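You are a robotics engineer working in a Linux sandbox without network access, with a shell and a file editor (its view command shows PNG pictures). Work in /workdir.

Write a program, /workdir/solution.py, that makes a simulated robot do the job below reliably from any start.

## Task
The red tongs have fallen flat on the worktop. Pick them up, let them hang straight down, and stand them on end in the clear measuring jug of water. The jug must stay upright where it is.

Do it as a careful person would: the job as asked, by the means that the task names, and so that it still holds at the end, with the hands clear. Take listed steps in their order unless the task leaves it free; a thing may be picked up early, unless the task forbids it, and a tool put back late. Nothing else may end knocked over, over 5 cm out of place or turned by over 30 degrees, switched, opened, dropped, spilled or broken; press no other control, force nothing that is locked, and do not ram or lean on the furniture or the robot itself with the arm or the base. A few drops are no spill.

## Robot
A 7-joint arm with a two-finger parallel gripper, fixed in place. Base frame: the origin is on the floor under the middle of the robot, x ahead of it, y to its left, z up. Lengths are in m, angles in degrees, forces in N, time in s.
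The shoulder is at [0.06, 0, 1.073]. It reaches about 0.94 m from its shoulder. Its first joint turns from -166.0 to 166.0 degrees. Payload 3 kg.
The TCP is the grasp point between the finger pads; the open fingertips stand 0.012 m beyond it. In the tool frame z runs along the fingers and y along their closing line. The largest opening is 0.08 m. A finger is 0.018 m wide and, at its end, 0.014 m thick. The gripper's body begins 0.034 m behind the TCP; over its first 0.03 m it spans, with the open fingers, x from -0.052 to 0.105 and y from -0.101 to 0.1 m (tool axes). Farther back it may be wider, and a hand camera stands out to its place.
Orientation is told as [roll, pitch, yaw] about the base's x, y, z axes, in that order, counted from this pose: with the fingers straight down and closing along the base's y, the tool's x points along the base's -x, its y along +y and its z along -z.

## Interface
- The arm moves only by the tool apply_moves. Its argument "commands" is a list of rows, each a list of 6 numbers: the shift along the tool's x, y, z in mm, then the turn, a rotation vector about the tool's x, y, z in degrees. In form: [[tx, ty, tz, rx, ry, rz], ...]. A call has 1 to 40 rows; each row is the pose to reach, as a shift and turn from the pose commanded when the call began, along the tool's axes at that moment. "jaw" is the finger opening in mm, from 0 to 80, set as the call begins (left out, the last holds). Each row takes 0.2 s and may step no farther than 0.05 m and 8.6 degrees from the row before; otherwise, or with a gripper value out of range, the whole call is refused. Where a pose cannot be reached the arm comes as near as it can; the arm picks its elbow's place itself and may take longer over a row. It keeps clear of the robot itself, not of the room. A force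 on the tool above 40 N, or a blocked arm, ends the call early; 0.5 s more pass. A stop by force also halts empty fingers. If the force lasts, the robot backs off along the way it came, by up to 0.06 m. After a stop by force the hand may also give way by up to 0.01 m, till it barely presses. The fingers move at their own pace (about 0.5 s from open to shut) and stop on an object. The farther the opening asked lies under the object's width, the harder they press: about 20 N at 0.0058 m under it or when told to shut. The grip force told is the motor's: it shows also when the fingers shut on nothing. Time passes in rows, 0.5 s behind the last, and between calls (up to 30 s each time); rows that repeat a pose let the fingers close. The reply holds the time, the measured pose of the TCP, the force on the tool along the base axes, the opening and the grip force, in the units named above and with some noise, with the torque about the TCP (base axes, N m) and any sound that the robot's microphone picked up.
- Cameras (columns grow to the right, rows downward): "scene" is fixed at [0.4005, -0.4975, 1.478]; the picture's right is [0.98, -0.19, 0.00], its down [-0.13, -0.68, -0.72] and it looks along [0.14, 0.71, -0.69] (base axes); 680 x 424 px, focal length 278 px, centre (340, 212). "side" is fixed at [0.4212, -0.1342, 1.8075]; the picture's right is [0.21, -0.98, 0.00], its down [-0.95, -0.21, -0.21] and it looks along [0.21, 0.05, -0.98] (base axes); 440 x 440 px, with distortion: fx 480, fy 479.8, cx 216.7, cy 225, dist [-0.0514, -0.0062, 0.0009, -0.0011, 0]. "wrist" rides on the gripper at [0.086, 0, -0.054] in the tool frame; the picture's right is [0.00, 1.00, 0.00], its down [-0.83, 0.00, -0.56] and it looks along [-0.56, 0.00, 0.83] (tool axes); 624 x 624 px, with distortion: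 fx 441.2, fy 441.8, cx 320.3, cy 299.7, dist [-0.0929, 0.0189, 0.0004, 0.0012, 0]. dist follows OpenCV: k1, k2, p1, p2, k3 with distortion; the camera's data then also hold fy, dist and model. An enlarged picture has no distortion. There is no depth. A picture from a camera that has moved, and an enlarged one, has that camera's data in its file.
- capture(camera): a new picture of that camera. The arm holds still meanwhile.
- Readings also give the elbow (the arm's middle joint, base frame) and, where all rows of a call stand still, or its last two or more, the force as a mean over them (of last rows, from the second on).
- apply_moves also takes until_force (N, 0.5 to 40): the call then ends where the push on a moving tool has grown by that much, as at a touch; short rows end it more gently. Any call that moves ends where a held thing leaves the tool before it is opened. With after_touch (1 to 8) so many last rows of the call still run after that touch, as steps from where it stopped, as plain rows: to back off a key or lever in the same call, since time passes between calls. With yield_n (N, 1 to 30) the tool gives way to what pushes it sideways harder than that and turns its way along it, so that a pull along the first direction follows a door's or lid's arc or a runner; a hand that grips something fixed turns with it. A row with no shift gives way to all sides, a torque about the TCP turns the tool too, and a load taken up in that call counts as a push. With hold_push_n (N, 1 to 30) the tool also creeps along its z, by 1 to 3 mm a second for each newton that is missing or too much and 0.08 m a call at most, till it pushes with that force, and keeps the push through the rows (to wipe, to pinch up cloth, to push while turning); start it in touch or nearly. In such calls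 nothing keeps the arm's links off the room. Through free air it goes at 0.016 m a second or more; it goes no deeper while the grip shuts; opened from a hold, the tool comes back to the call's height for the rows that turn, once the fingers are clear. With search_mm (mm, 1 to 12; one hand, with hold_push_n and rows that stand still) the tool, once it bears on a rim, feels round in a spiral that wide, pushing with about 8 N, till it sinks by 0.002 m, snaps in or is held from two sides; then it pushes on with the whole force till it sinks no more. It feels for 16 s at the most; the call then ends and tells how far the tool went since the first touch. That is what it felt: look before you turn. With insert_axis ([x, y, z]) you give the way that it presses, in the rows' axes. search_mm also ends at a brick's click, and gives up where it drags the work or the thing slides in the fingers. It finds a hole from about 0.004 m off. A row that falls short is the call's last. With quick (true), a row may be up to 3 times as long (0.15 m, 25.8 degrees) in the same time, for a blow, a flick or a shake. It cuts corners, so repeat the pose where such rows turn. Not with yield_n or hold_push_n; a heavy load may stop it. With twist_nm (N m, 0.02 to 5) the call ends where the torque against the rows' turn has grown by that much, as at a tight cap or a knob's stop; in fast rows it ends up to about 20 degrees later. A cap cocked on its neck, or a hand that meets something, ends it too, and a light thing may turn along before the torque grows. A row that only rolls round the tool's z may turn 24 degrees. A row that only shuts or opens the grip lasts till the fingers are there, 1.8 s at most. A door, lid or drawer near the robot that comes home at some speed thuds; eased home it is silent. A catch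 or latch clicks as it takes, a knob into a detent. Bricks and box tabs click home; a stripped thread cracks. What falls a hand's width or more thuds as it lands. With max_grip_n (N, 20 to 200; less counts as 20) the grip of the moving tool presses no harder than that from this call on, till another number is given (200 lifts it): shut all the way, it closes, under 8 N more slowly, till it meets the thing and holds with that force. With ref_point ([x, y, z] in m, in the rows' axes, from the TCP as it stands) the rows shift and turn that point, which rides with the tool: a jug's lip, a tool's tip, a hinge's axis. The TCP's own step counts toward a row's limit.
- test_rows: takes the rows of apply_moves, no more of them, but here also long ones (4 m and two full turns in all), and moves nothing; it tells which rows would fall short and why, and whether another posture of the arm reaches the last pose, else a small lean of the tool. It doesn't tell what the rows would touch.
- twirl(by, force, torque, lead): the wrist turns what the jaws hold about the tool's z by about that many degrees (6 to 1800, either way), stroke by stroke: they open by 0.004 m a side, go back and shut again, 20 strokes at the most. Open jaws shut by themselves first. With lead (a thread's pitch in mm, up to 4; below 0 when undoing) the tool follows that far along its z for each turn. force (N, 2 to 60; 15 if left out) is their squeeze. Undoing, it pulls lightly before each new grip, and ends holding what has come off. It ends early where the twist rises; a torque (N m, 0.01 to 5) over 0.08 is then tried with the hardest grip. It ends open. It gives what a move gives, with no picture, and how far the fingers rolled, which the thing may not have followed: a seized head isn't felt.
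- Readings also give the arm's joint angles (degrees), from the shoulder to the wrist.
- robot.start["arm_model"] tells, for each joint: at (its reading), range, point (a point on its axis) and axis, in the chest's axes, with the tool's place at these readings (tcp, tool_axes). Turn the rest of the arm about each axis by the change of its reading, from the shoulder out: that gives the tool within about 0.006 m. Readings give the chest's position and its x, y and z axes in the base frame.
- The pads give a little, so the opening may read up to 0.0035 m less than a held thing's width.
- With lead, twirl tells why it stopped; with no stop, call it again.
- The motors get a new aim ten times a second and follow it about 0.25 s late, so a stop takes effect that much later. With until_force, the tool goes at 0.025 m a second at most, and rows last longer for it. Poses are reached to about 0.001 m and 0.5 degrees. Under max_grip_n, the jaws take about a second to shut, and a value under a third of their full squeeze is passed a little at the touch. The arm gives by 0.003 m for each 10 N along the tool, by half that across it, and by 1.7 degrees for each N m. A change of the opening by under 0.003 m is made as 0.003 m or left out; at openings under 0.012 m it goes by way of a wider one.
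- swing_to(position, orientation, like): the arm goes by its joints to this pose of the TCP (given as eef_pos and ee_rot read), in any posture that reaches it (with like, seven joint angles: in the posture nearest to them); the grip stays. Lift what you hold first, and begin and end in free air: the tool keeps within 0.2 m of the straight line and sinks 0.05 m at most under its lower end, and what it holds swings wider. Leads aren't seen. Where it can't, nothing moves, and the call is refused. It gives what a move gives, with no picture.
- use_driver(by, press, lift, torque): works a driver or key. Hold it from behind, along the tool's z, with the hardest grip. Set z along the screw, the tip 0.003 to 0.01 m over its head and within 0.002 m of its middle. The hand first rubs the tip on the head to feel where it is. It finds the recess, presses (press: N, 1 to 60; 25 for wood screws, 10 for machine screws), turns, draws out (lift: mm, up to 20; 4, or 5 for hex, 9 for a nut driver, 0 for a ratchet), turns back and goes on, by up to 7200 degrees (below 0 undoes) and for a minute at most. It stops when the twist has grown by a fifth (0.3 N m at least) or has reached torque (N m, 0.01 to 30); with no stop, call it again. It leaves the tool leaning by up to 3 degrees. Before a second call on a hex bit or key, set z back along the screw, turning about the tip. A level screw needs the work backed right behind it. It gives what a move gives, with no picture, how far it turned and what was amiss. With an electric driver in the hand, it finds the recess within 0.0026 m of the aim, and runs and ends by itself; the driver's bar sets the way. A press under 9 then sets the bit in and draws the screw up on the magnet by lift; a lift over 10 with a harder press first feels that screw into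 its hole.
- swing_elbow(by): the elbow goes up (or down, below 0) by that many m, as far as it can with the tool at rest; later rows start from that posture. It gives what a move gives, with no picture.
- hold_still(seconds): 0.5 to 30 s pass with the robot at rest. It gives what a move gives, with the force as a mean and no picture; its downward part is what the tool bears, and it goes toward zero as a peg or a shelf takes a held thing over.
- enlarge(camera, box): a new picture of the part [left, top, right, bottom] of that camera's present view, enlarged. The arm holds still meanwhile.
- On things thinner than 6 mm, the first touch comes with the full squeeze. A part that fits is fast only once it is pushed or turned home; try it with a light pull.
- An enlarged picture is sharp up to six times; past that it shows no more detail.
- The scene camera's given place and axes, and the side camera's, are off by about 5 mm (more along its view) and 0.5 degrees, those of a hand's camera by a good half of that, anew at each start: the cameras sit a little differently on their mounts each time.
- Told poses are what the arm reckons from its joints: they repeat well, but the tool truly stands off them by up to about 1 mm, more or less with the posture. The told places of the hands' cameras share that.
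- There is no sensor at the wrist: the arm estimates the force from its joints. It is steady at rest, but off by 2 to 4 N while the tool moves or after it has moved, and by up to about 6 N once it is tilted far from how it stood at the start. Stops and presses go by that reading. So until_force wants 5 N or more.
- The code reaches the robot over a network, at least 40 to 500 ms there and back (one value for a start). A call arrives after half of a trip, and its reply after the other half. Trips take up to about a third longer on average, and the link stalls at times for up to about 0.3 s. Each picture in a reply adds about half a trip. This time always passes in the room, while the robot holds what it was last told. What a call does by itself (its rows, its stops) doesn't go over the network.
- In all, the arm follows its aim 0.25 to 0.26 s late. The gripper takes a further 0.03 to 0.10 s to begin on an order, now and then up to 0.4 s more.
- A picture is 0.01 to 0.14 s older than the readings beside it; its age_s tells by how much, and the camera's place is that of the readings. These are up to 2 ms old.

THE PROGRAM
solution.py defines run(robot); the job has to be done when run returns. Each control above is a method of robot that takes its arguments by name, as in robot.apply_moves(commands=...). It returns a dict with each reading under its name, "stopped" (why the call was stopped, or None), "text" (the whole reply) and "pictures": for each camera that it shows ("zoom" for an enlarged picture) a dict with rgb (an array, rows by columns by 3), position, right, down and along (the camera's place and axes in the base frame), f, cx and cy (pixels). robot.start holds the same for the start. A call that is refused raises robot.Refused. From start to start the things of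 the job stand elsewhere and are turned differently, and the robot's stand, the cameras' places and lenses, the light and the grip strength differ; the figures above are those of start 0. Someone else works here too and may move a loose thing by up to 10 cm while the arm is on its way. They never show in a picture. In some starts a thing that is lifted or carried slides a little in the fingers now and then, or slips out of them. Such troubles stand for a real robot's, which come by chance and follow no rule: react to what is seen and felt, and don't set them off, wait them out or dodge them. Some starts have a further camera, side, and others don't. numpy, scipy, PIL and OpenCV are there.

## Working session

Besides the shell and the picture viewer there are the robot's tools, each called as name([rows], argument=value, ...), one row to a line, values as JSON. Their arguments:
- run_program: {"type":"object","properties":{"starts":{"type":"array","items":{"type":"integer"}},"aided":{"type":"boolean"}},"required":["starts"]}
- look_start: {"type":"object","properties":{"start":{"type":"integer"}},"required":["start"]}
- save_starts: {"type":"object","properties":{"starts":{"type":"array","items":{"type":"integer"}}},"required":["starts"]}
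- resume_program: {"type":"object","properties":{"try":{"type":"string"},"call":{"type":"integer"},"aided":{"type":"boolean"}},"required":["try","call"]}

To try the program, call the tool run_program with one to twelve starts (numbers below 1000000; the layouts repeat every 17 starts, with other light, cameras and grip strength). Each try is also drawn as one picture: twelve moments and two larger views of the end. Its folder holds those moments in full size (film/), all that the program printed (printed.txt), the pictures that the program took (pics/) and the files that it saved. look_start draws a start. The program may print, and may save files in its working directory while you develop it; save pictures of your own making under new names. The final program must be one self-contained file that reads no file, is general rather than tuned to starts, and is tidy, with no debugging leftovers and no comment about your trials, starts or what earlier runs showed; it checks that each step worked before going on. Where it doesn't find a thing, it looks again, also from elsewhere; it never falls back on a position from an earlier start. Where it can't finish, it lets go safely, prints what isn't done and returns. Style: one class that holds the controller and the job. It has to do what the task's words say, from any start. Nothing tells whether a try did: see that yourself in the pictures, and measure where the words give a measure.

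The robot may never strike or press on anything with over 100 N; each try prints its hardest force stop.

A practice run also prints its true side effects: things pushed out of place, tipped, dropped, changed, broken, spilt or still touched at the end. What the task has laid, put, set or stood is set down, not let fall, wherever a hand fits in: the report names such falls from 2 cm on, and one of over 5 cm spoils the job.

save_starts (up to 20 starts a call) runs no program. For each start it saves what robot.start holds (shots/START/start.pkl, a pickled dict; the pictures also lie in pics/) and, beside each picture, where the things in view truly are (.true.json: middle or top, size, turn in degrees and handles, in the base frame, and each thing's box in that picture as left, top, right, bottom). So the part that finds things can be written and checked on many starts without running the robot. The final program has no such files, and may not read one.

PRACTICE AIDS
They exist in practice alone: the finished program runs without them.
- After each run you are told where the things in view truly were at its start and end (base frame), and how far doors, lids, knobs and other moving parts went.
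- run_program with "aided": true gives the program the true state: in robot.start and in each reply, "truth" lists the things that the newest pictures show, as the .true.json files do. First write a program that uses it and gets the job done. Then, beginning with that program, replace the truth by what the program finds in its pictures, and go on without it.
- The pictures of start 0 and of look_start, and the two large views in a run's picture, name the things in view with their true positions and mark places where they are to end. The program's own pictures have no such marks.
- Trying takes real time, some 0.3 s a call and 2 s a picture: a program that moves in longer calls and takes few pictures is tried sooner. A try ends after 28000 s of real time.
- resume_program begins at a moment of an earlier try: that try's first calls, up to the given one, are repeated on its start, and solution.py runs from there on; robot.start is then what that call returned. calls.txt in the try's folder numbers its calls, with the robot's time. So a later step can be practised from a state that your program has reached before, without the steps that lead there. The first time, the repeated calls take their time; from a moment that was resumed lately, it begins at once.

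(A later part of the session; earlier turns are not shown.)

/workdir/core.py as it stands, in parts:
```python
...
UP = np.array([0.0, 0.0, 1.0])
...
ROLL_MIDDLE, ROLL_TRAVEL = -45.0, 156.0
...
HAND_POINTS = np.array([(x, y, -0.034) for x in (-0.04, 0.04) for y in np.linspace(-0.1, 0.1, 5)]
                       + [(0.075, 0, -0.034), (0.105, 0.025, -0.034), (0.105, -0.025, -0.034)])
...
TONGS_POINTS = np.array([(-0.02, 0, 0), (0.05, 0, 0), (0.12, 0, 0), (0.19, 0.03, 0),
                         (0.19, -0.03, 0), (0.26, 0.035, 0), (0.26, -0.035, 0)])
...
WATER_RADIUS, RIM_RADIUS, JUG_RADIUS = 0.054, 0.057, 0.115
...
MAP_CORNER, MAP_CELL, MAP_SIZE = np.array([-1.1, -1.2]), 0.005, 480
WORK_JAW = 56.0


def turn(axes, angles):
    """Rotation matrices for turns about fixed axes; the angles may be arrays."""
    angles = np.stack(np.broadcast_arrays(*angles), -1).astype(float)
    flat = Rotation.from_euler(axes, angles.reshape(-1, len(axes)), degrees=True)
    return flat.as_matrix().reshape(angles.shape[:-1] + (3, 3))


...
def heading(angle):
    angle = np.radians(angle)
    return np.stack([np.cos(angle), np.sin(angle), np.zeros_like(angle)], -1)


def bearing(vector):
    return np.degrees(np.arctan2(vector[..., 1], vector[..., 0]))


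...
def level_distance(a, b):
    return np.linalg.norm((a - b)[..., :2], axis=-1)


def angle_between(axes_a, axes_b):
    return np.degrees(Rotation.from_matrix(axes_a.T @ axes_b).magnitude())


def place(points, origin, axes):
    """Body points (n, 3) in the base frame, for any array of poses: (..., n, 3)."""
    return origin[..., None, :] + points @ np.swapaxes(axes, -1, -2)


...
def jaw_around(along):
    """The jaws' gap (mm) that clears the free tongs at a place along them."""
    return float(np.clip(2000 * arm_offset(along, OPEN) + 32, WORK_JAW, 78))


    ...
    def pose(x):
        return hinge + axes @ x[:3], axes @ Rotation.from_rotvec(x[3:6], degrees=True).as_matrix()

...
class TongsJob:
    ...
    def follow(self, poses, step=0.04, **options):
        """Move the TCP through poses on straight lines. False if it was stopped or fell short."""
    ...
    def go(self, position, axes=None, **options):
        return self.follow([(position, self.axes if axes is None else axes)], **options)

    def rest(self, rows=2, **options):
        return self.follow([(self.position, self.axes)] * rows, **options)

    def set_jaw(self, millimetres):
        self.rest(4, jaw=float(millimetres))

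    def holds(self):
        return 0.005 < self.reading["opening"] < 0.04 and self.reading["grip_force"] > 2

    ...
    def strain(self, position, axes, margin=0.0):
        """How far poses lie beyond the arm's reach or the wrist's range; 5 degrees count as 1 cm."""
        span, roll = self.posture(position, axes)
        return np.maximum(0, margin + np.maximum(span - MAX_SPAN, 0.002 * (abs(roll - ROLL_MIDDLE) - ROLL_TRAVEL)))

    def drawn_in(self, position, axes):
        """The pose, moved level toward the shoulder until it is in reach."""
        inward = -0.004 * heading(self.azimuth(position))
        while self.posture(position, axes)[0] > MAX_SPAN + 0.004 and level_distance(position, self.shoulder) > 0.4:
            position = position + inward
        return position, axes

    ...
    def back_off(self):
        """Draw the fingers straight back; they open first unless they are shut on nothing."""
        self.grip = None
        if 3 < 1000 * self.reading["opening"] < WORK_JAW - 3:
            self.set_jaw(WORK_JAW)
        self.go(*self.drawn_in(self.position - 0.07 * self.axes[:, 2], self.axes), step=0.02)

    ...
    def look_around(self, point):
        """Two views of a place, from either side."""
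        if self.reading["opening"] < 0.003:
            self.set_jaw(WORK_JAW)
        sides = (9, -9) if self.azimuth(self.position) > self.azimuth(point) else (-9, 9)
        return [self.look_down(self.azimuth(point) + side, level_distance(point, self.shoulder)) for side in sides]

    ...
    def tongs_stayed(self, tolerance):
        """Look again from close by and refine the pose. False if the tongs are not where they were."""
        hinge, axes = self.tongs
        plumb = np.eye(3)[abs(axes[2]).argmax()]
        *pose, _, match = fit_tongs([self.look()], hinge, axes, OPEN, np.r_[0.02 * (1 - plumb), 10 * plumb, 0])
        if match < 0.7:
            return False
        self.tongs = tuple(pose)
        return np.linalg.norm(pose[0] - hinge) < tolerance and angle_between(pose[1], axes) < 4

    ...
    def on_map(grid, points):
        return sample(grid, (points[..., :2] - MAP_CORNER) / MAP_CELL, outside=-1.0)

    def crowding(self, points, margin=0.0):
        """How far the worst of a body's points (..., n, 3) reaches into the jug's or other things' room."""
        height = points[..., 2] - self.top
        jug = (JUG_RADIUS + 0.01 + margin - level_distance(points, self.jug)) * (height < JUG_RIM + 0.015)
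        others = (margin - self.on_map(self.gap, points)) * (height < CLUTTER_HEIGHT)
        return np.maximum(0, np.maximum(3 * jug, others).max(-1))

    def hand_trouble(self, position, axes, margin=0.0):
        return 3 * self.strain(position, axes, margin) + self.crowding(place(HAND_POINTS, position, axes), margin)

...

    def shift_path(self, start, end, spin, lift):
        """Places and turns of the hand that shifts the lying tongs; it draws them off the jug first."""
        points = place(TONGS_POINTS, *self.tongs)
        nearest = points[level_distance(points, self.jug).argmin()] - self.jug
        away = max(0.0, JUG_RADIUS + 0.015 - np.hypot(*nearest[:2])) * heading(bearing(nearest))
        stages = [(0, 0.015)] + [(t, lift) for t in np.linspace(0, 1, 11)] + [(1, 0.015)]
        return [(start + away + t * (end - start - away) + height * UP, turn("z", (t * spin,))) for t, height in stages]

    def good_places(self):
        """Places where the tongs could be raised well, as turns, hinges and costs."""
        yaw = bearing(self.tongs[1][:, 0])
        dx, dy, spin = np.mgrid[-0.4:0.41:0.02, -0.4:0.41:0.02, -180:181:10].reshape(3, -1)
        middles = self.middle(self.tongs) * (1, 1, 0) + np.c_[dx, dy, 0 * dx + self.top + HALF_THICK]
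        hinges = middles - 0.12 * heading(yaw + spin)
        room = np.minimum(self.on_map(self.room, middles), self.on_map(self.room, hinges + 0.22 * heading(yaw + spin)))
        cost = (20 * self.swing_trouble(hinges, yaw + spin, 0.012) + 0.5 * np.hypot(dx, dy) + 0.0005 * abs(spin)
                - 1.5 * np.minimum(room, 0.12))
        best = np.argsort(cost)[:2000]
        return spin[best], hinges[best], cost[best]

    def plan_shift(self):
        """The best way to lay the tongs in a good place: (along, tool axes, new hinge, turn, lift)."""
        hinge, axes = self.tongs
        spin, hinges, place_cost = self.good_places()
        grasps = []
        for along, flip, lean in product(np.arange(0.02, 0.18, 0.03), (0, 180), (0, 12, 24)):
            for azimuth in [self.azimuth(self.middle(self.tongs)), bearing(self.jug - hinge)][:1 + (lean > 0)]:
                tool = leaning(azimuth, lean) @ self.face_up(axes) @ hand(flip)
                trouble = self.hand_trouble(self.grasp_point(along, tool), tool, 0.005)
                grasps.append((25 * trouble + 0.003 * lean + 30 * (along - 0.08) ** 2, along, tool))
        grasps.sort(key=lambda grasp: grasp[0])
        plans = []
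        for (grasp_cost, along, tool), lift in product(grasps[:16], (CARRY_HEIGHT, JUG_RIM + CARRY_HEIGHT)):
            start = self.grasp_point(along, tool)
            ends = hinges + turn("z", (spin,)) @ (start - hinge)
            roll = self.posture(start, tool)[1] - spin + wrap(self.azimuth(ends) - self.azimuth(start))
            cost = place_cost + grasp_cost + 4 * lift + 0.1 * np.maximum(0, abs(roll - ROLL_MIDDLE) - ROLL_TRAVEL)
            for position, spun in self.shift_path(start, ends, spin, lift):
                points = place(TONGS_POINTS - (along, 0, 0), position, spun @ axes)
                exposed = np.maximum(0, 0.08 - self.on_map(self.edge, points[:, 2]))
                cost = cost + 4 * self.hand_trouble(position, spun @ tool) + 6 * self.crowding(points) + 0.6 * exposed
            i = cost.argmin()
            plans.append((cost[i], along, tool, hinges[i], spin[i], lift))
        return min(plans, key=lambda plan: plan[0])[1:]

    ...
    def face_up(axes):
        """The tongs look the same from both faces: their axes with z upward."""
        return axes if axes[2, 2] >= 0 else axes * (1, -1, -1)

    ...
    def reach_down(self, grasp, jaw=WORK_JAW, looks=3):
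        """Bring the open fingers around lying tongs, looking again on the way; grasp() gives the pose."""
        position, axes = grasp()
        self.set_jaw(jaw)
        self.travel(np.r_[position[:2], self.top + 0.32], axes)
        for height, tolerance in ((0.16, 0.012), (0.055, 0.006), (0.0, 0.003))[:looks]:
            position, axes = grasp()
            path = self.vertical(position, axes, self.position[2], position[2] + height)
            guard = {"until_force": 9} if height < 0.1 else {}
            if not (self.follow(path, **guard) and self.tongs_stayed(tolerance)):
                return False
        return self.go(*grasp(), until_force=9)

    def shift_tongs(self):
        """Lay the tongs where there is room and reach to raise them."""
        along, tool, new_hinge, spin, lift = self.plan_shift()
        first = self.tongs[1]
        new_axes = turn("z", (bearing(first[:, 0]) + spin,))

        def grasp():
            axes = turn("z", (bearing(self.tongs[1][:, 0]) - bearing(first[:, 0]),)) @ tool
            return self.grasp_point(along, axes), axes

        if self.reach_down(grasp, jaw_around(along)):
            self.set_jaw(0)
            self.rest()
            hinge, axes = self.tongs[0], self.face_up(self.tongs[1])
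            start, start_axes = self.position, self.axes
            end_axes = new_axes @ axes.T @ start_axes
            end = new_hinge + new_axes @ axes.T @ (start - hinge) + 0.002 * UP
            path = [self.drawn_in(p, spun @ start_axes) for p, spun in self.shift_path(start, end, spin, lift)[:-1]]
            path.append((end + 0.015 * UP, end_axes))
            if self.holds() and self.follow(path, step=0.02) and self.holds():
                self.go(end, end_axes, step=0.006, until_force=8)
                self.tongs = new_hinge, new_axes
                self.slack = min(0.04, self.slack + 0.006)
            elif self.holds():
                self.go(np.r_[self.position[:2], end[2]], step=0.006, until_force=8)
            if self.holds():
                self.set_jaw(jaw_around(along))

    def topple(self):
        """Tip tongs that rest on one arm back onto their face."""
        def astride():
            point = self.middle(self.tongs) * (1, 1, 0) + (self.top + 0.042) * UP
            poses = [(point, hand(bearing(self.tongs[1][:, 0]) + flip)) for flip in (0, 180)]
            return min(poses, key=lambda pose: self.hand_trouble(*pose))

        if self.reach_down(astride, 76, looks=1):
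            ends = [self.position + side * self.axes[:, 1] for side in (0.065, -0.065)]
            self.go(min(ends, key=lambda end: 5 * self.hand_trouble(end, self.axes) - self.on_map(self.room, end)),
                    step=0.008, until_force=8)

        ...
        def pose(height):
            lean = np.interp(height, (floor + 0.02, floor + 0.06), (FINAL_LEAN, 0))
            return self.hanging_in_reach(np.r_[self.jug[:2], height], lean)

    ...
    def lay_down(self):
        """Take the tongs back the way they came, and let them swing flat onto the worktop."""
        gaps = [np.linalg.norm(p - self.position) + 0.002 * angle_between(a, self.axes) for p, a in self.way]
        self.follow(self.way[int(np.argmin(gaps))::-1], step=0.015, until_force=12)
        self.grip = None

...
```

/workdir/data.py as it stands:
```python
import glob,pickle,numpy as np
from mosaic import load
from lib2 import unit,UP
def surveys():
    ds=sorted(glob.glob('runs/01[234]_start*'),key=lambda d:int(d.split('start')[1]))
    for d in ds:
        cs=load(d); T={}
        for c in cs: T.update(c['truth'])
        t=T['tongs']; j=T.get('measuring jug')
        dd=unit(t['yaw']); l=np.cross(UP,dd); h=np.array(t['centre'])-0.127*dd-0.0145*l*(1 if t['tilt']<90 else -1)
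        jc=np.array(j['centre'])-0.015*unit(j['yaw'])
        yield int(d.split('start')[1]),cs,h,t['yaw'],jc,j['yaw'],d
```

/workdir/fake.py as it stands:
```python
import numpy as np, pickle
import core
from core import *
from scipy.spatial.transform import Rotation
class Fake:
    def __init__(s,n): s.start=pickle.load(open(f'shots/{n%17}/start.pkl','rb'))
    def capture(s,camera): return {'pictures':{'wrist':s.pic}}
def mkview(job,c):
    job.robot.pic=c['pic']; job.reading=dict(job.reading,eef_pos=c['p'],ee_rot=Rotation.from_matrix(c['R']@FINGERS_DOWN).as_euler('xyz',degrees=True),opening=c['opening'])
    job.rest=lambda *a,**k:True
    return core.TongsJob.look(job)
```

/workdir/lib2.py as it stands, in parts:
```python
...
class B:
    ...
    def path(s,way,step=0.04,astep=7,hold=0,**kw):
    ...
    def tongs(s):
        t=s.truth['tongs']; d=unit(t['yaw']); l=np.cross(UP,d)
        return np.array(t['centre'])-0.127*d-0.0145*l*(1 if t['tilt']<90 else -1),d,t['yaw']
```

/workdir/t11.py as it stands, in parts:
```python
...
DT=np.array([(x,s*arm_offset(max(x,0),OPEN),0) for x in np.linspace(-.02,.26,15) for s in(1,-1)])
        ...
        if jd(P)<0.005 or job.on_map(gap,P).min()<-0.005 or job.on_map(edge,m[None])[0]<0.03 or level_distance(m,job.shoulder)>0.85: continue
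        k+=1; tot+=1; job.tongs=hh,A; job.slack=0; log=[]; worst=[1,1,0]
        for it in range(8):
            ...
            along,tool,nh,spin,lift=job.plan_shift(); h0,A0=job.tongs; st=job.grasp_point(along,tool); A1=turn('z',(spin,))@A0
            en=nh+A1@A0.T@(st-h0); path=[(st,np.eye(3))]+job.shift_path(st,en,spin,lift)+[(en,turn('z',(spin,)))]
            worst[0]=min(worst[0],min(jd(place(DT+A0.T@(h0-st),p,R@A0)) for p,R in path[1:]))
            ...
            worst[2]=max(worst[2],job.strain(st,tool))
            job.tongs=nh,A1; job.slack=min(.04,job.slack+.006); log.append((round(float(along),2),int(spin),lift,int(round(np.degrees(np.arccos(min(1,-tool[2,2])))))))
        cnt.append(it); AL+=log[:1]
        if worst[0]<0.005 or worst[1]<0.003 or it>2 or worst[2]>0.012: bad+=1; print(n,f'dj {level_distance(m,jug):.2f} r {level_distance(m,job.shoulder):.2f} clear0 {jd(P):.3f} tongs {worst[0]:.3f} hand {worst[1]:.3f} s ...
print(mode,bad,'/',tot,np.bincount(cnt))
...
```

```bash
cd /workdir; head -qn1 runs/033_start*/log.txt | paste -sd' '; python sm.py 033; for s in 168 169 170 171 172 173 174 175 176 177 178 179; do echo == $s $(grep plan_shift runs/033_start$s/log.txt | sed -E 's/.*(along[0-9.]{1,4})[0-9]* (tz[^ ]*) to.*(spin.* lift[0-9.]*) .*/\1 \2 \3;/'); done; for s in 169 173; do echo == $s; grep -v '^ *fit' runs/033_start$s/log.txt | grep -B6 -A4 -E 'force on the tool (rose|was|exc|went|above)|JUG|40 N' | cut -c1-240 | head -40; done
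```

```text
SCEN rim SCEN near SCEN near SCEN rim SCEN rim SCEN near SCEN near SCEN rim SCEN near SCEN rim SCEN out SCEN out
168 surveyT shift#55 raiseT#85 !!STOP87(left) bring_nF#87 standF#87 shift#115 !!STOP140(left) raiseF#140 raiseT#170 standF#180 take_F#193 take_F#208 take_F#223 take_T#249 standT#266 | hang ['0.2', '0.2'] tl 0 seen 0
169 surveyT !!JUG !!STOP52(force) !!STOP53(force) !!JUG shift#54 shift#82 reach_dF#103 shift#103 shift#131 raiseT#160 standT#177 | hang ['0.2'] tl 0 seen 0
170 surveyT reach_dF#40 shift#40 shift#69 shift#96 raiseT#126 standT#143 | hang ['0.1'] tl 0 seen 0
171 surveyT shift#49 raiseT#78 standF#88 take_T#112 standT#129 | hang ['0.5', '0.1'] tl 0 seen 0
172 surveyT shift#47 raiseT#76 standF#86 take_T#110 standT#127 | hang ['0.2', '0.1'] tl 0 seen 0
173 surveyT !!JUG !!STOP46(force) !!JUG !!STOP47(force) shift#48 reach_dF#69 shift#69 shift#93 find_toF#102 surveyT !!STOP147(force) shift#148 shift#176 raiseT#205 standT#222 | hang ['0.1'] tl 0 seen 0
174 surveyT reach_dF#39 shift#39 shift#66 reach_dF#87 shift#87 shift#115 raiseT#145 standT#162 | hang ['0.2'] tl 0 seen 0
175 surveyT reach_dF#38 shift#38 shift#66 raiseT#96 standF#106 !!JUG take_T#130 standT#147 | hang ['0.5', '0.1'] tl 0 seen 0
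176 surveyT shift#47 shift#74 raiseT#103 standT#120 | hang ['0.2'] tl 0 seen 1
177 surveyT shift#48 raiseT#77 standF#87 take_T#112 standT#130 | hang ['0.2', '1.0'] tl 0 seen 0
178 surveyT reach_dF#42 shift#42 shift#67 raiseT#96 standF#106 shift#133 raiseT#163 standT#180 | hang ['0.2', '0.0'] tl 0 seen 0
179 surveyT shift#49 raiseT#78 standF#88 take_T#112 standT#129 | hang ['0.2', '0.2'] tl 0 seen 0
== 168 along0.08 tz-1.00 spin-170 lift0.03; along0.11 tz-0.99 spin-10 lift0.03;
== 169 along0.08 tz-0.92 spin-105 lift0.175; along0.02 tz-1.00 spin61 lift0.175; along0.02 tz-1.00 spin-130 lift0.03; along0.02 tz-1.00 spin-130 lift0.03;
== 170 along0.05 tz-0.99 spin-30 lift0.175; along0.05 tz-0.98 spin85 lift0.175; along0.02 tz-0.98 spin0 lift0.03;
== 171 along0.08 tz-1.00 spin-150 lift0.03;
== 172 along0.08 tz-1.00 spin140 lift0.03;
== 173 along0.08 tz-1.00 spin54 lift0.175; along0.17 tz-0.98 spin-118 lift0.175; along0.17 tz-0.91 spin141 lift0.175; along0.02 tz-0.91 spin-26 lift0.03; along0.02 tz-1.00 spin130 lift0.03;
== 174 along0.05 tz-1.00 spin23 lift0.03; along0.05 tz-1.00 spin25 lift0.03; along0.05 tz-1.00 spin-90 lift0.03; along0.05 tz-1.00 spin-90 lift0.03;
== 175 along0.08 tz-1.00 spin-160 lift0.03; along0.08 tz-1.00 spin-170 lift0.03;
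== 176 along0.11 tz-0.98 spin-80 lift0.175; along0.17 tz-1.00 spin-10 lift0.03;
== 177 along0.08 tz-1.00 spin-170 lift0.03;
== 178 along0.08 tz-1.00 spin-90 lift0.03; along0.08 tz-1.00 spin-70 lift0.03; along0.08 tz-1.00 spin140 lift0.03;
== 179 along0.08 tz-0.98 spin170 lift0.03;
== 169
survey True top0.899552234633455 jug[0.68350564 0.13524619 0.89955223] #35 t50 o80.0 g0 p[0.598 0.301 1.287] q[-15 109 -4 -178] T[0.621 0.422 0.915] y-87 tl0 z0.9
  plan_shift  along0.08 tz-0.92 to[0.794 0.235 0.915] spin-105 lift0.175 #35 t50 o80.0 g0 p[0.598 0.301 1.287] q[-15 109 -4 -178] T[0.621 0.422 0.915] y-87 tl0 z0.9
    tongs_stayed True h[0.6006 0.5492 0.9136] e1[0.05 -1.00 0.01] e3z1.00 yaw-87.4 #41 t61 o61.9 g0 p[0.605 0.469 1.087] q[-3 99 -1 -51] T[0.621 0.422 0.915] y-87 tl0 z0.9
    tongs_stayed True h[0.6011 0.5506 0.9136] e1[0.04 -1.00 0.01] e3z1.00 yaw-87.5 #44 t67 o61.9 g0 p[0.605 0.469 0.983] q[-2 105 -1 -51] T[0.621 0.422 0.915] y-87 tl0 z0.9
    tongs_stayed True h[0.6008 0.5479 0.9136] e1[0.04 -1.00 0.01] e3z1.00 yaw-87.4 #47 t71 o61.9 g0 p[0.605 0.470 0.928] q[-2 105 -1 -50] T[0.621 0.422 0.915] y-87 tl0 z0.9
  reach_down True  #48 t72 o61.9 g0 p[0.605 0.468 0.928] q[-2 106 -1 -50] T[0.621 0.422 0.915] y-87 tl0 z0.9
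  !!JUG moved [0.686, 0.149, 0.972] [0.686, 0.145, 0.972] 0
  !!STOP 52 apply_moves stopped in row 18: the force on the tool passed its limit at 57 N (the readings are from a [0.718 0.251 0.984] F [3.8 -2.0 -0.2] o 0.0126 None
  !!STOP 53 apply_moves stopped in row 2: the force on the tool changed by as much as was asked; the commanded pos [0.717 0.254 0.982] F [3.1 0.5 -1.8] o 0.0126 8
  !!JUG moved [0.686, 0.145, 0.972] [0.68, 0.123, 0.972] 0
shift_tongs None  #54 t87 o61.6 g0 p[0.717 0.255 0.982] q[-24 83 -14 43] T[0.681 0.243 0.924] y169 tl4 z0.9
back_off None  #55 t89 o61.6 g0 p[0.708 0.283 1.044] q[-24 76 -14 43] T[0.681 0.243 0.924] y169 tl4 z0.9
  jug? [0.676 0.109] 0.61
  jug? [0.658 0.165] 0.23
== 173
survey True top0.899874570383765 jug[ 0.70696795 -0.1395238   0.89987457] #29 t44 o80.0 g0 p[0.705 0.018 1.288] q[-16 103 -2 -179] T[0.757 0.138 0.915] y91 tl0 z0.9
  plan_shift  along0.08 tz-1.00 to[0.861 -0.047 0.915] spin54 lift0.175 #29 t44 o80.0 g0 p[0.705 0.018 1.288] q[-16 103 -2 -179] T[0.757 0.138 0.915] y91 tl0 z0.9
    tongs_stayed True h[0.7754 0.0113 0.9146] e1[-0.02 1.00 0.01] e3z1.00 yaw91.3 #35 t56 o62.1 g0 p[0.773 0.093 1.076] q[2 67 -0 -84] T[0.757 0.138 0.915] y91 tl0 z0.9
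    tongs_stayed True h[0.7751 0.0120 0.9146] e1[-0.02 1.00 0.01] e3z1.00 yaw91.2 #38 t62 o62.1 g0 p[0.773 0.092 0.971] q[2 78 -0 -84] T[0.757 0.138 0.915] y91 tl0 z0.9
    tongs_stayed True h[0.7746 0.0125 0.9146] e1[-0.02 1.00 0.01] e3z1.00 yaw90.9 #41 t67 o62.1 g0 p[0.773 0.092 0.916] q[3 80 -1 -84] T[0.757 0.138 0.915] y91 tl0 z0.9
  reach_down True  #42 t68 o62.1 g0 p[0.773 0.093 0.916] q[2 80 -1 -83] T[0.757 0.138 0.915] y91 tl0 z0.9
  !!JUG moved [0.698, -0.152, 0.972] [0.699, -0.15, 0.973] 0
  !!STOP 46 apply_moves stopped in row 13: the force on the tool passed its limit at 52 N (the readings are from a [0.796 -0.004 1.000] F [0.3 -0.3 -0.3] o 0.013 None
  !!JUG moved [0.699, -0.15, 0.973] [0.698, -0.151, 0.972] 0
  !!STOP 47 apply_moves stopped in row 3: the force on the tool changed by as much as was asked; the commanded pos [0.796 -0.002 0.994] F [-0.3 2.5 -2.1] o 0.013 8
shift_tongs None  #48 t81 o62.1 g0 p[0.796 -0.002 0.995] q[8 68 -12 -140] T[0.759 0.004 0.915] y147 tl0 z0.9
back_off None  #49 t83 o62.1 g0 p[0.799 0.006 1.064] q[8 59 -12 -140] T[0.759 0.004 0.915] y147 tl0 z0.9
  jug? [0.707 -0.140] 0.71
```

```bash
cd /workdir; grep -v '^ *fit' runs/033_start173/log.txt | grep -v 'jug?' | sed -n '14,46p' | cut -c1-230; echo; sed -n '/DROP/,$p' runs/033_start168/log.txt | grep -v 'jug?' | cut -c1-200 | head -42
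```

```text
back_off None  #49 t83 o62.1 g0 p[0.799 0.006 1.064] q[8 59 -12 -140] T[0.759 0.004 0.915] y147 tl0 z0.9
find_tongs True h[0.8747 -0.0508 0.9157] e1[-0.84 0.54 -0.00] e3z1.00 yaw147.0 #57 t92 o62.1 g0 p[0.666 0.215 1.288] q[4 103 1 -180] T[0.759 0.004 0.915] y147 tl0 z0.9
  plan_shift  along0.17 tz-0.98 to[0.623 -0.033 0.915] spin-118 lift0.175 #57 t92 o62.1 g0 p[0.666 0.215 1.288] q[4 103 1 -180] T[0.759 0.004 0.915] y147 tl0 z0.9
    tongs_stayed True h[0.8757 -0.0518 0.9157] e1[-0.84 0.55 -0.00] e3z1.00 yaw146.8 #63 t102 o78.1 g0 p[0.732 0.042 1.083] q[-8 71 -1 -144] T[0.759 0.004 0.915] y147 tl0 z0.9
    tongs_stayed True h[0.8762 -0.0522 0.9157] e1[-0.84 0.55 -0.00] e3z1.00 yaw146.9 #66 t108 o78.1 g0 p[0.734 0.041 0.978] q[-6 81 -1 -142] T[0.759 0.004 0.915] y147 tl0 z0.9
    tongs_stayed False h[0.8754 -0.0572 0.9157] e1[-0.82 0.57 -0.00] e3z1.00 yaw145.4 #69 t113 o78.1 g0 p[0.733 0.041 0.923] q[-6 84 -1 -142] T[0.759 0.004 0.915] y147 tl0 z0.9
  reach_down False  #69 t113 o78.1 g0 p[0.733 0.041 0.923] q[-6 84 -1 -142] T[0.759 0.004 0.915] y147 tl0 z0.9
shift_tongs None  #69 t113 o78.1 g0 p[0.733 0.041 0.923] q[-6 84 -1 -142] T[0.759 0.004 0.915] y147 tl0 z0.9
back_off None  #70 t115 o78.1 g0 p[0.746 0.047 0.992] q[-5 76 -2 -142] T[0.759 0.004 0.915] y147 tl0 z0.9
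find_tongs True h[0.8747 -0.0507 0.9161] e1[-0.84 0.54 -0.00] e3z1.00 yaw147.0 #78 t125 o78.1 g0 p[0.689 -0.090 1.288] q[-13 105 -2 -179] T[0.759 0.004 0.915] y147 tl0 z0.9
  plan_shift  along0.17 tz-0.91 to[0.563 -0.168 0.915] spin141 lift0.175 #78 t125 o78.1 g0 p[0.689 -0.090 1.288] q[-13 105 -2 -179] T[0.759 0.004 0.915] y147 tl0 z0.9
    tongs_stayed True h[0.8729 -0.0524 0.9161] e1[-0.84 0.55 -0.00] e3z1.00 yaw146.9 #84 t138 o78.1 g0 p[0.724 0.041 1.092] q[-17 52 1 34] T[0.759 0.004 0.915] y147 tl0 z0.9
    tongs_stayed True h[0.8728 -0.0520 0.9161] e1[-0.84 0.55 -0.00] e3z1.00 yaw146.9 #87 t144 o78.1 g0 p[0.731 0.041 0.987] q[-16 65 2 35] T[0.759 0.004 0.915] y147 tl0 z0.9
    tongs_stayed True h[0.8721 -0.0515 0.9161] e1[-0.84 0.55 -0.00] e3z1.00 yaw146.8 #90 t149 o78.1 g0 p[0.731 0.041 0.932] q[-15 69 2 36] T[0.759 0.004 0.915] y147 tl0 z0.9
  reach_down True  #91 t150 o78.1 g0 p[0.731 0.043 0.931] q[-15 69 2 36] T[0.759 0.004 0.915] y147 tl0 z0.9
shift_tongs None  #93 t153 o3.0 g32 p[0.731 0.043 0.931] q[-15 69 2 36] T[0.752 -0.016 0.927] y155 tl20 z0.9
back_off None  #94 t155 o3.0 g31 p[0.747 0.055 0.996] q[-15 53 2 36] T[0.769 -0.004 0.991] y155 tl20 z0.964
find_tongs False None #102 t168 o3.0 g31 p[0.685 -0.087 1.288] q[-18 106 -3 -178] T[0.653 -0.048 1.254] y-1 tl22 z1.189
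  find_tongs True h[0.5697 0.0192 0.9160] e1[1.00 0.02 -0.00] e3z1.00 yaw1.1 #130 t207 o79.5 g0 p[0.605 -0.068 1.287] q[-19 120 -11 -172] T[0.696 0.005 0.915] y1 tl180 z0.9
survey True top0.8996022139673925 jug[ 0.70936992 -0.13915072  0.89960221] #130 t207 o79.5 g0 p[0.605 -0.068 1.287] q[-19 120 -11 -172] T[0.696 0.005 0.915] y1 tl180 z0.9
  plan_shift  along0.02 tz-0.91 to[0.605 0.084 0.915] spin-26 lift0.03 #130 t207 o79.5 g0 p[0.605 -0.068 1.287] q[-19 120 -11 -172] T[0.696 0.005 0.915] y1 tl180 z0.9
    tongs_stayed True h[0.5676 0.0177 0.9160] e1[1.00 0.02 -0.00] e3z1.00 yaw0.9 #136 t220 o55.7 g0 p[0.589 0.019 1.086] q[-11 131 -30 24] T[0.696 0.005 0.915] y1 tl180 z0.9
    tongs_stayed True h[0.5671 0.0185 0.9160] e1[1.00 0.01 -0.00] e3z1.00 yaw0.8 #139 t226 o55.7 g0 p[0.587 0.018 0.982] q[-11 138 -37 33] T[0.696 0.005 0.915] y1 tl180 z0.9
    tongs_stayed True h[0.5660 0.0192 0.9160] e1[1.00 0.01 -0.00] e3z1.00 yaw0.6 #142 t231 o55.5 g0 p[0.587 0.018 0.927] q[-12 138 -42 40] T[0.696 0.005 0.915] y1 tl180 z0.9
  reach_down True  #143 t232 o55.7 g0 p[0.586 0.019 0.927] q[-12 138 -42 40] T[0.696 0.005 0.915] y1 tl180 z0.9
  !!STOP 147 apply_moves stopped in row 3: the force on the tool changed by as much as was asked; the commanded pos [0.624 0.075 0.928] F [-0.3 0.1 -0.1] o 0.0154 8
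shift_tongs None  #148 t242 o55.4 g0 p[0.624 0.075 0.928] q[-11 123 -31 60] T[0.685 -0.023 0.915] y-42 tl180 z0.9
back_off None  #149 t243 o55.4 g0 p[0.616 0.102 0.992] q[-9 121 -28 59] T[0.685 -0.023 0.915] y-42 tl180 z0.9
find_tongs True h[0.6015 0.0748 0.9163] e1[0.74 -0.67 -0.00] e3z1.00 yaw-42.0 #157 t256 o55.4 g0 p[0.632 -0.062 1.288] q[-21 116 -10 -174] T[0.685 -0.023 0.915] y-42 tl180 z0.9
  plan_shift  along0.02 tz-1.00 to[0.666 0.155 0.915] spin130 lift0.03 #157 t256 o55.4 g0 p[0.632 -0.062 1.288] q[-21 116 -10 -174] T[0.685 -0.023 0.915] y-42 tl180 z0.9
    tongs_stayed True h[0.5998 0.0742 0.9163] e1[0.74 -0.67 -0.00] e3z1.00 yaw-42.1 #163 t272 o55.4 g0 p[0.616 0.062 1.077] q[-0 116 2 47] T[0.685 -0.023 0.915] y-42 tl180 z0.9
    tongs_stayed True h[0.6003 0.0748 0.9163] e1[0.74 -0.67 -0.00] e3z1.00 yaw-42.0 #166 t278 o55.4 g0 p[0.615 0.061 0.971] q[-0 124 2 47] T[0.685 -0.023 0.915] y-42 tl180 z0.9
    tongs_stayed True h[0.5997 0.0757 0.9163] e1[0.74 -0.67 -0.00] e3z1.00 yaw-42.1 #169 t282 o55.4 g0 p[0.615 0.063 0.916] q[-0 126 2 47] T[0.685 -0.023 0.915] y-42 tl180 z0.9

  DROP rim #178 t281 o15.4 g39 p[0.676 -0.234 1.319] q[2 88 -2 -176] T[0.673 -0.230 1.207] y71 tl89 z1.071
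stand_in_jug False  #180 t284 o0.0 g27 p[0.676 -0.234 1.319] q[2 88 -2 -176] T[0.675 -0.225 1.044] y-122 tl90 z0.91
back_off None  #181 t286 o0.0 g27 p[0.647 -0.220 1.381] q[2 82 -2 -176] T[0.675 -0.225 1.044] y-122 tl90 z0.91
  fit 0.61 sp6.2 e1z-1.00 e3z-0.04
  fit 0.62 sp6.2 e1z-1.00 e3z-0.03
  fit 0.87 sp6.2 e1z-0.94 e3z-0.08
  fit 0.89 sp6.2 e1z-0.93 e3z-0.07
find_tongs True h[0.7072 -0.1737 1.1552] e1[-0.18 -0.32 -0.93] e3z-0.07 yaw-119.1 #188 t293 o55.5 g0 p[0.560 -0.286 1.288] q[-5 116 -2 -178] T[0.675 -0.225 1.044] y-122 tl90 z0.91
    fit 0.95 sp6.2 e1z-0.93 e3z-0.02
  tongs_stayed False h[0.7073 -0.1730 1.1549] e1[-0.18 -0.32 -0.93] e3z-0.02 yaw-119.1 #193 t300 o55.5 g0 p[0.681 -0.119 1.217] q[18 102 -42 -132] T[0.675 -0.225 1.044] y-122 tl90 z0.91
take_upright False  #193 t300 o55.5 g0 p[0.681 -0.119 1.217] q[18 102 -42 -132] T[0.675 -0.225 1.044] y-122 tl90 z0.91
back_off None  #194 t302 o55.5 g0 p[0.665 -0.077 1.270] q[20 98 -39 -133] T[0.675 -0.225 1.044] y-122 tl90 z0.91
  fit 0.61 sp6.2 e1z-0.99 e3z-0.10
  fit 0.63 sp6.2 e1z-0.99 e3z-0.11
  fit 0.91 sp6.2 e1z-0.93 e3z-0.07
find_tongs True h[0.7072 -0.1738 1.1549] e1[-0.18 -0.32 -0.93] e3z-0.07 yaw-119.3 #203 t310 o55.5 g0 p[0.575 -0.269 1.288] q[-14 115 -6 -176] T[0.675 -0.225 1.044] y-122 tl90 z0.91
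    fit 0.95 sp6.2 e1z-0.93 e3z-0.02
  tongs_stayed False h[0.7072 -0.1732 1.1547] e1[-0.18 -0.32 -0.93] e3z-0.02 yaw-119.3 #208 t318 o55.5 g0 p[0.683 -0.119 1.216] q[7 102 -42 -132] T[0.675 -0.225 1.044] y-122 tl90 z0.91
take_upright False  #208 t318 o55.5 g0 p[0.683 -0.119 1.216] q[7 102 -42 -132] T[0.675 -0.225 1.044] y-122 tl90 z0.91
back_off None  #209 t320 o55.5 g0 p[0.666 -0.077 1.270] q[9 97 -40 -133] T[0.675 -0.225 1.044] y-122 tl90 z0.91
  fit 0.60 sp6.2 e1z-0.99 e3z-0.09
  fit 0.62 sp6.2 e1z-0.99 e3z-0.11
  fit 0.91 sp6.2 e1z-0.93 e3z-0.07
find_tongs True h[0.7071 -0.1740 1.1553] e1[-0.18 -0.32 -0.93] e3z-0.07 yaw-119.2 #218 t327 o55.5 g0 p[0.575 -0.269 1.288] q[-14 115 -6 -176] T[0.675 -0.225 1.044] y-122 tl90 z0.91
    fit 0.95 sp6.2 e1z-0.93 e3z-0.02
  tongs_stayed False h[0.7075 -0.1728 1.1548] e1[-0.18 -0.32 -0.93] e3z-0.02 yaw-119.2 #223 t335 o55.5 g0 p[0.682 -0.119 1.217] q[6 102 -41 -133] T[0.675 -0.225 1.044] y-122 tl90 z0.91
take_upright False  #223 t335 o55.5 g0 p[0.682 -0.119 1.217] q[6 102 -41 -133] T[0.675 -0.225 1.044] y-122 tl90 z0.91
back_off None  #224 t337 o55.5 g0 p[0.666 -0.077 1.271] q[9 97 -39 -134] T[0.675 -0.225 1.044] y-122 tl90 z0.91
  fit 0.59 sp6.2 e1z-0.99 e3z-0.09
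  fit 0.61 sp6.2 e1z-0.99 e3z-0.11
  fit 0.93 sp6.2 e1z-0.93 e3z0.01
find_tongs True h[0.7072 -0.1728 1.1559] e1[-0.19 -0.32 -0.93] e3z0.01 yaw-121.2 #233 t344 o55.5 g0 p[0.575 -0.269 1.288] q[-14 115 -6 -176] T[0.675 -0.225 1.044] y-122 tl90 z0.91
    fit 0.96 sp6.2 e1z-0.93 e3z-0.01
  tongs_stayed True h[0.7076 -0.1722 1.1556] e1[-0.19 -0.32 -0.93] e3z-0.01 yaw-121.2 #238 t351 o55.5 g0 p[0.678 -0.124 1.221] q[4 104 -36 -146] T[0.675 -0.225 1.044] y-122 tl90 z0.91
    fit 0.96 sp6.2 e1z-0.93 e3z-0.01
  tongs_stayed True h[0.7074 -0.1724 1.1557] e1[-0.19 -0.32 -0.93] e3z-0.01 yaw-121.2 #241 t353 o55.5 g0 p[0.694 -0.152 1.176] q[2 104 -39 -142] T[0.675 -0.225 1.044] y-122 tl90 z0.91
  pinch #244 t358 o21.9 g17 p[0.704 -0.178 1.141] q[1 105 -40 -140] T[0.675 -0.224 1.044] y-122 tl91 z0.91
  lift_clear True  #245 t361 o20.3 g10 p[0.705 -0.176 1.315] q[2 81 -33 -155] T[0.681 -0.215 1.213] y-122 tl90 z1.077
    fit 0.97 sp-0.6 e1z-0.93 e3z0.01
    fit 0.95 sp-0.7 e1z-0.93 e3z0.01
  measure_grip True a60.2 s15.3 off-0.2 y0.1 side-0.8 tips[0.660 -0.253 1.087] tilt21.0 #249 t364 o15.5 g39 p[0.706 -0.177 1.315] q[2 81 -33 -155] T[0.684 -0.211 1.210] y-121 tl90 z1.074
take_upright True  #249 t364 o15.5 g39 p[0.706 -0.177 1.315] q[2 81 -33 -155] T[0.684 -0.211 1.210] y-121 tl90 z1.074
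```

View /workdir/runs/033_start173/film.png

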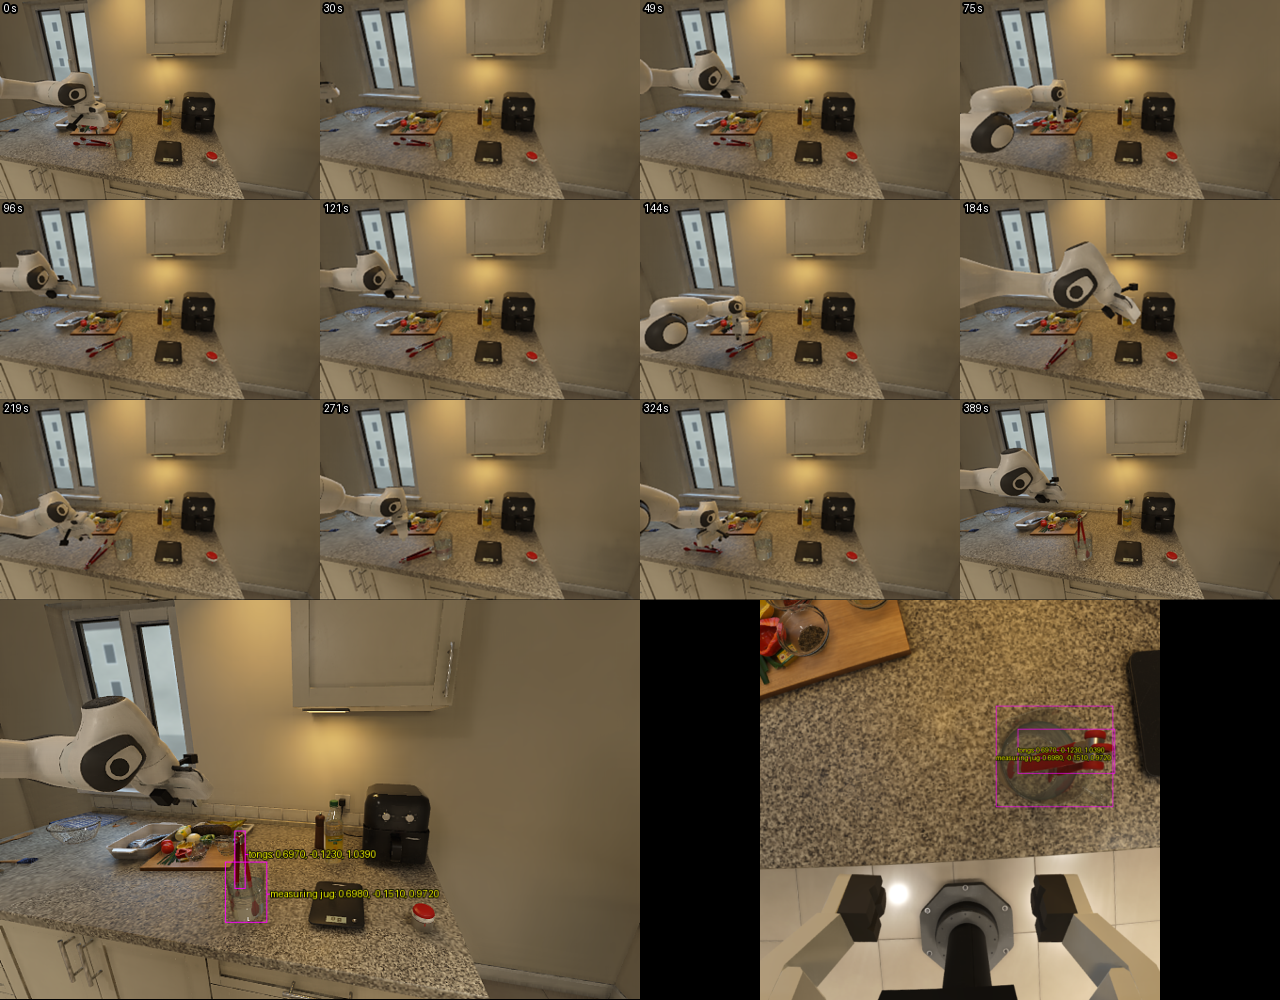

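```bash
cd /workdir; python - <<'E'
s=open('core.py').read()
def rep(a,b):
    global s
    assert s.count(a)==1,(s.count(a),a)
    s=s.replace(a,b)
rep('return 0.005 < self.reading["opening"] < 0.04','return EMPTY_GAP < self.reading["opening"] < 0.04')
rep('''        if 3 < 1000 * self.reading["opening"] < WORK_JAW - 3:''','''        if EMPTY_GAP < self.reading["opening"] < (WORK_JAW - 3) / 1000:''')
rep('''        if self.reading["opening"] < 0.003:''','''        if self.reading["opening"] <= EMPTY_GAP:''')
rep('''WORK_JAW = 56.0
''','''WORK_JAW, EMPTY_GAP = 56.0, 0.002
''')
rep('angle_between(pose[1], axes) < 4','angle_between(pose[1], axes) < 800 * tolerance')
rep('((0.16, 0.012), (0.055, 0.006), (0.0, 0.003))','((0.16, 0.014), (0.055, 0.008), (0.0, 0.007))')
rep('''        stages = [(0, 0.015)] + [(t, lift) for t in np.linspace(0, 1, 11)] + [(1, 0.015)]
''','''        stages = [(0, 0.015)] + [(t, lift) for t in np.linspace(0, 1, 13)]
''')
rep('np.arange(0.02, 0.18, 0.03)','(0.02, 0.05, 0.08, 0.11, 0.14)')
rep('''            cost = place_cost + grasp_cost + 4 * lift + 0.1 * np.maximum(0, abs(roll - ROLL_MIDDLE) - ROLL_TRAVEL)
''','''            cost = (place_cost + grasp_cost + 4 * lift + 25 * self.hand_trouble(ends, turn("z", (spin,)) @ tool, 0.005)
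                    + 0.1 * np.maximum(0, abs(roll - ROLL_MIDDLE) - ROLL_TRAVEL))
''')
rep('''                points = place(TONGS_POINTS - (along, 0, 0), position, spun @ axes)
                exposed = np.maximum(0, 0.08 - self.on_map(self.edge, points[:, 2]))
                cost = cost + 4 * self.hand_trouble(position, spun @ tool) + 6 * self.crowding(points) + 0.6 * exposed
''','''                points = place(TONGS_POINTS - (along, 0, 0), position, spun @ axes)
                swept = np.concatenate([points, place(HAND_POINTS, position, spun @ tool)], 1)
                exposed = np.maximum(0, 0.08 - self.on_map(self.edge, points[:, 2]))
                cost += 10 * self.strain(position, spun @ tool) + 20 * self.crowding(swept) + 0.5 * exposed
''')
a=s.index('        if self.reach_down(grasp, jaw_around(along)):'); b=s.index('    def topple')
s=s[:a]+'''        if not self.reach_down(grasp, jaw_around(along)):
            return
        self.set_jaw(0)
        self.rest()
        start, tool = self.position, self.axes
        change = new_axes @ self.face_up(self.tongs[1]).T
        end = new_hinge + change @ (start - self.tongs[0]) + 0.002 * UP
        self.way = [(start, tool)] + [self.drawn_in(p, spun @ tool) for p, spun in self.shift_path(start, end, spin, lift)]
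        if self.holds() and self.follow(self.way[1:], step=0.02) and self.holds():
            self.go(end, change @ tool, step=0.005, until_force=8)
        if not self.holds():
            return
        if self.position[2] < end[2] + 0.012:
            self.tongs = new_hinge, new_axes
            self.slack = min(0.04, self.slack + 0.006)
        else:
            self.lay_down()
        self.set_jaw(jaw_around(along))

'''+s[b:]
rep('''"""Take the tongs back the way they came, and let them swing flat onto the worktop."""''','''"""Take the tongs back the way they came, until they rest where they were."""''')
open('core.py','w').write(s)
t=open('t11.py').read()
t=t.replace("worst=[1,1,0]","worst=[1,1,0,1]").replace("            job.tongs=nh,A1;","            if lift<0.1: worst[3]=min(worst[3],min(job.on_map(gap,Q[level_distance(Q,jug)>0.13]).min(initial=1) for Q in (place(DT+A0.T@(h0-st),p,R@A0) for p,R in path[1:])))\n            job.tongs=nh,A1;")
t=t.replace("or it>2 or","or it>2 or worst[3]<-0.012 or").replace("strain {worst[2]:.3f}","strain {worst[2]:.3f} gap {worst[3]:.3f}")
open('t11.py','w').write(t)
E
(python t11.py 0 near 6 > /tmp/a.txt 2>&1 & python t11.py 1 drop 6 > /tmp/b.txt 2>&1; wait); cat /tmp/a.txt /tmp/b.txt; grep -h -A8 'along0.14' runs/02*/log.txt | grep -E 'STOP|shift_tongs' | cut -c1-200 | head -4
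```

```text
near 0 / 102 [ 6 96]
[[(0.05, 1), (0.08, 86), (0.11, 7), (0.14, 2)], [(0.03, 96)], [(0, 83), (12, 6), (24, 7)]]
0 dj 0.16 r 0.77 clear0 0.078 tongs 0.078 hand -0.004 strain 0.000 gap 1.000 [(0.02, -30, 0.175, 24)]
4 dj 0.11 r 0.74 clear0 0.016 tongs 0.057 hand -0.006 strain 0.000 gap 1.000 [(0.14, 70, 0.175, 0)]
5 dj 0.17 r 0.60 clear0 0.032 tongs 0.032 hand -0.007 strain 0.000 gap 1.000 [(0.08, -120, 0.175, 24)]
7 dj 0.12 r 0.85 clear0 0.040 tongs 0.051 hand -0.012 strain 0.000 gap 1.000 [(0.02, 120, 0.175, 24)]
9 dj 0.16 r 0.83 clear0 0.074 tongs 0.074 hand -0.009 strain 0.000 gap 1.000 [(0.11, -10, 0.175, 24)]
10 dj 0.11 r 0.73 clear0 0.014 tongs 0.046 hand -0.047 strain 0.000 gap 1.000 [(0.08, 120, 0.175, 24)]
10 dj 0.12 r 0.78 clear0 0.037 tongs 0.055 hand -0.016 strain 0.000 gap 1.000 [(0.14, -140, 0.175, 12)]
12 dj 0.11 r 0.76 clear0 0.028 tongs 0.048 hand -0.055 strain 0.000 gap 1.000 [(0.08, -60, 0.175, 12)]
15 dj 0.13 r 0.74 clear0 0.006 tongs 0.009 hand -0.013 strain 0.000 gap 1.000 [(0.02, 40, 0.175, 12)]
drop 9 / 102 [ 0 98  4]
[[(0.02, 25), (0.05, 6), (0.08, 37), (0.11, 17), (0.14, 17)], [(0.03, 61), (0.175, 41)], [(0, 40), (12, 12), (24, 50)]]
    !!STOP 169 apply_moves stopped in row 3: the force on the tool changed by as much as was asked; the commanded pos [0.777 0.037 0.943] F [-2.5 0.2 1.4] o 0.0564 9
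shift_tongs None  #169 t263 o56.4 g0 p[0.777 0.037 0.943] q[-1 106 -3 35] T[0.782 0.016 0.915] y151 tl0 z0.9
shift_tongs None  #196 t310 o10.9 g21 p[0.723 0.161 0.925] q[-17 112 -15 78] T[0.735 0.154 0.917] y126 tl12 z0.895
```

```bash
cd /workdir; python - <<'E'
s=open('core.py').read()
def rep(a,b):
    global s
    assert s.count(a)==1,(s.count(a),a)
    s=s.replace(a,b)
a=s.index('    def shift_path'); b=s.index('    def good_places')
s=s[:a]+'''    def shift_path(self, start, tool, end, spin, lift):
        """Places and turns of the hand that shifts the lying tongs; it draws away from the jug first."""
        points = np.r_[place(TONGS_POINTS, *self.tongs), place(HAND_POINTS, start, tool)]
        nearest = points[level_distance(points, self.jug).argmin()] - self.jug
        via = start + max(0.0, JUG_RADIUS + 0.015 - np.hypot(*nearest[:2])) * heading(bearing(nearest))
        stages = [(0, 0.015)] + [(t, lift) for t in np.linspace(0, 1, 13)]
        return [(via + t * (end - via) + height * UP, turn("z", (t * spin,))) for t, height in stages]

'''+s[b:]
rep('self.shift_path(start, ends, spin, lift)','self.shift_path(start, tool, ends, spin, lift)')
rep('''        self.way = [(start, tool)] + [self.drawn_in(p, spun @ tool) for p, spun in self.shift_path(start, end, spin, lift)]
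''','''        path = self.shift_path(start, tool, end, spin, lift)
        self.way = [(start, tool)] + [self.drawn_in(position, spun @ tool) for position, spun in path]
''')
rep('''                cost += 10 * self.strain(position, spun @ tool) + 20 * self.crowding(swept) + 0.5 * exposed
''','''                over_things = np.maximum(0, -self.on_map(self.gap, points).min(-1))
                cost += 10 * self.strain(position, spun @ tool) + 20 * self.crowding(swept) + 0.5 * exposed + 2 * over_things
''')
open('core.py','w').write(s)
t=open('t11.py').read()
t=t.replace("shift_path(st,en","shift_path(st,tool,en")
open('t11.py','w').write(t)
E
(python t11.py 2 drop 6 > /tmp/a.txt 2>&1 & python t11.py 1 drop 6 > /tmp/b.txt 2>&1; wait); cat /tmp/a.txt /tmp/b.txt
```

```text
1 dj 0.10 r 0.69 clear0 0.017 tongs 0.040 hand -0.027 strain 0.000 gap 1.000 [(0.02, -170, 0.175, 24)]
2 dj 0.12 r 0.71 clear0 0.039 tongs 0.071 hand -0.028 strain 0.000 gap 1.000 [(0.02, -40, 0.175, 24)]
6 dj 0.12 r 0.81 clear0 0.039 tongs 0.117 hand -0.038 strain 0.000 gap 1.000 [(0.11, -50, 0.175, 12)]
7 dj 0.13 r 0.74 clear0 0.010 tongs 0.077 hand -0.000 strain 0.000 gap 0.085 [(0.14, 50, 0.03, 0)]
7 dj 0.29 r 0.80 clear0 0.114 tongs 0.069 hand 0.031 strain 0.000 gap 0.021 [(0.11, -40, 0.03, 24), (0.11, 90, 0.175, 0), (0.08, -60, 0.03, 0)]
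7 dj 0.14 r 0.75 clear0 0.009 tongs 0.027 hand -0.006 strain 0.000 gap 0.115 [(0.14, -30, 0.175, 24), (0.08, -40, 0.03, 0)]
8 dj 0.14 r 0.77 clear0 0.045 tongs 0.063 hand -0.001 strain 0.000 gap 0.045 [(0.02, -120, 0.03, 24)]
9 dj 0.12 r 0.79 clear0 0.042 tongs 0.126 hand -0.040 strain 0.000 gap 0.032 [(0.08, -50, 0.03, 12)]
10 dj 0.13 r 0.60 clear0 0.005 tongs 0.048 hand -0.001 strain 0.000 gap 1.000 [(0.14, -70, 0.175, 24)]
10 dj 0.12 r 0.78 clear0 0.025 tongs 0.028 hand -0.011 strain 0.000 gap 1.000 [(0.14, -150, 0.175, 0)]
12 dj 0.13 r 0.65 clear0 0.036 tongs 0.061 hand -0.001 strain 0.000 gap 1.000 [(0.14, -100, 0.175, 24)]
15 dj 0.20 r 0.84 clear0 0.009 tongs 0.000 hand 0.022 strain 0.000 gap 1.000 [(0.14, -50, 0.175, 24)]
16 dj 0.14 r 0.65 clear0 0.060 tongs 0.102 hand -0.004 strain 0.000 gap 0.053 [(0.08, -30, 0.03, 24)]
drop 13 / 102 [ 0 97  4  1]
[[(0.02, 22), (0.05, 12), (0.08, 38), (0.11, 14), (0.14, 16)], [(0.03, 77), (0.175, 25)], [(0, 44), (12, 11), (24, 47)]]
0 dj 0.16 r 0.77 clear0 0.078 tongs 0.088 hand -0.004 strain 0.000 gap 1.000 [(0.02, -30, 0.175, 24)]
4 dj 0.11 r 0.74 clear0 0.016 tongs 0.037 hand -0.017 strain 0.000 gap 1.000 [(0.14, 110, 0.175, 24)]
5 dj 0.17 r 0.60 clear0 0.032 tongs 0.074 hand -0.007 strain 0.000 gap 0.057 [(0.08, -80, 0.03, 24)]
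7 dj 0.12 r 0.85 clear0 0.040 tongs 0.053 hand -0.008 strain 0.000 gap 1.000 [(0.02, 120, 0.175, 12)]
9 dj 0.16 r 0.83 clear0 0.074 tongs 0.141 hand -0.009 strain 0.000 gap 1.000 [(0.11, -40, 0.175, 24)]
9 dj 0.16 r 0.67 clear0 0.054 tongs 0.103 hand -0.010 strain 0.000 gap 0.119 [(0.08, 10, 0.175, 24), (0.08, -60, 0.03, 0)]
10 dj 0.11 r 0.73 clear0 0.014 tongs 0.038 hand -0.025 strain 0.000 gap 1.000 [(0.14, 130, 0.175, 12)]
10 dj 0.12 r 0.78 clear0 0.037 tongs 0.070 hand -0.018 strain 0.000 gap 1.000 [(0.14, -140, 0.175, 0)]
12 dj 0.11 r 0.76 clear0 0.028 tongs 0.059 hand -0.036 strain 0.000 gap 0.056 [(0.14, -30, 0.03, 0)]
15 dj 0.13 r 0.74 clear0 0.006 tongs 0.038 hand -0.013 strain 0.000 gap 1.000 [(0.02, 0, 0.175, 24)]
drop 10 / 102 [ 0 98  4]
[[(0.02, 23), (0.05, 7), (0.08, 38), (0.11, 15), (0.14, 19)], [(0.03, 74), (0.175, 28)], [(0, 41), (12, 13), (24, 48)]]
```

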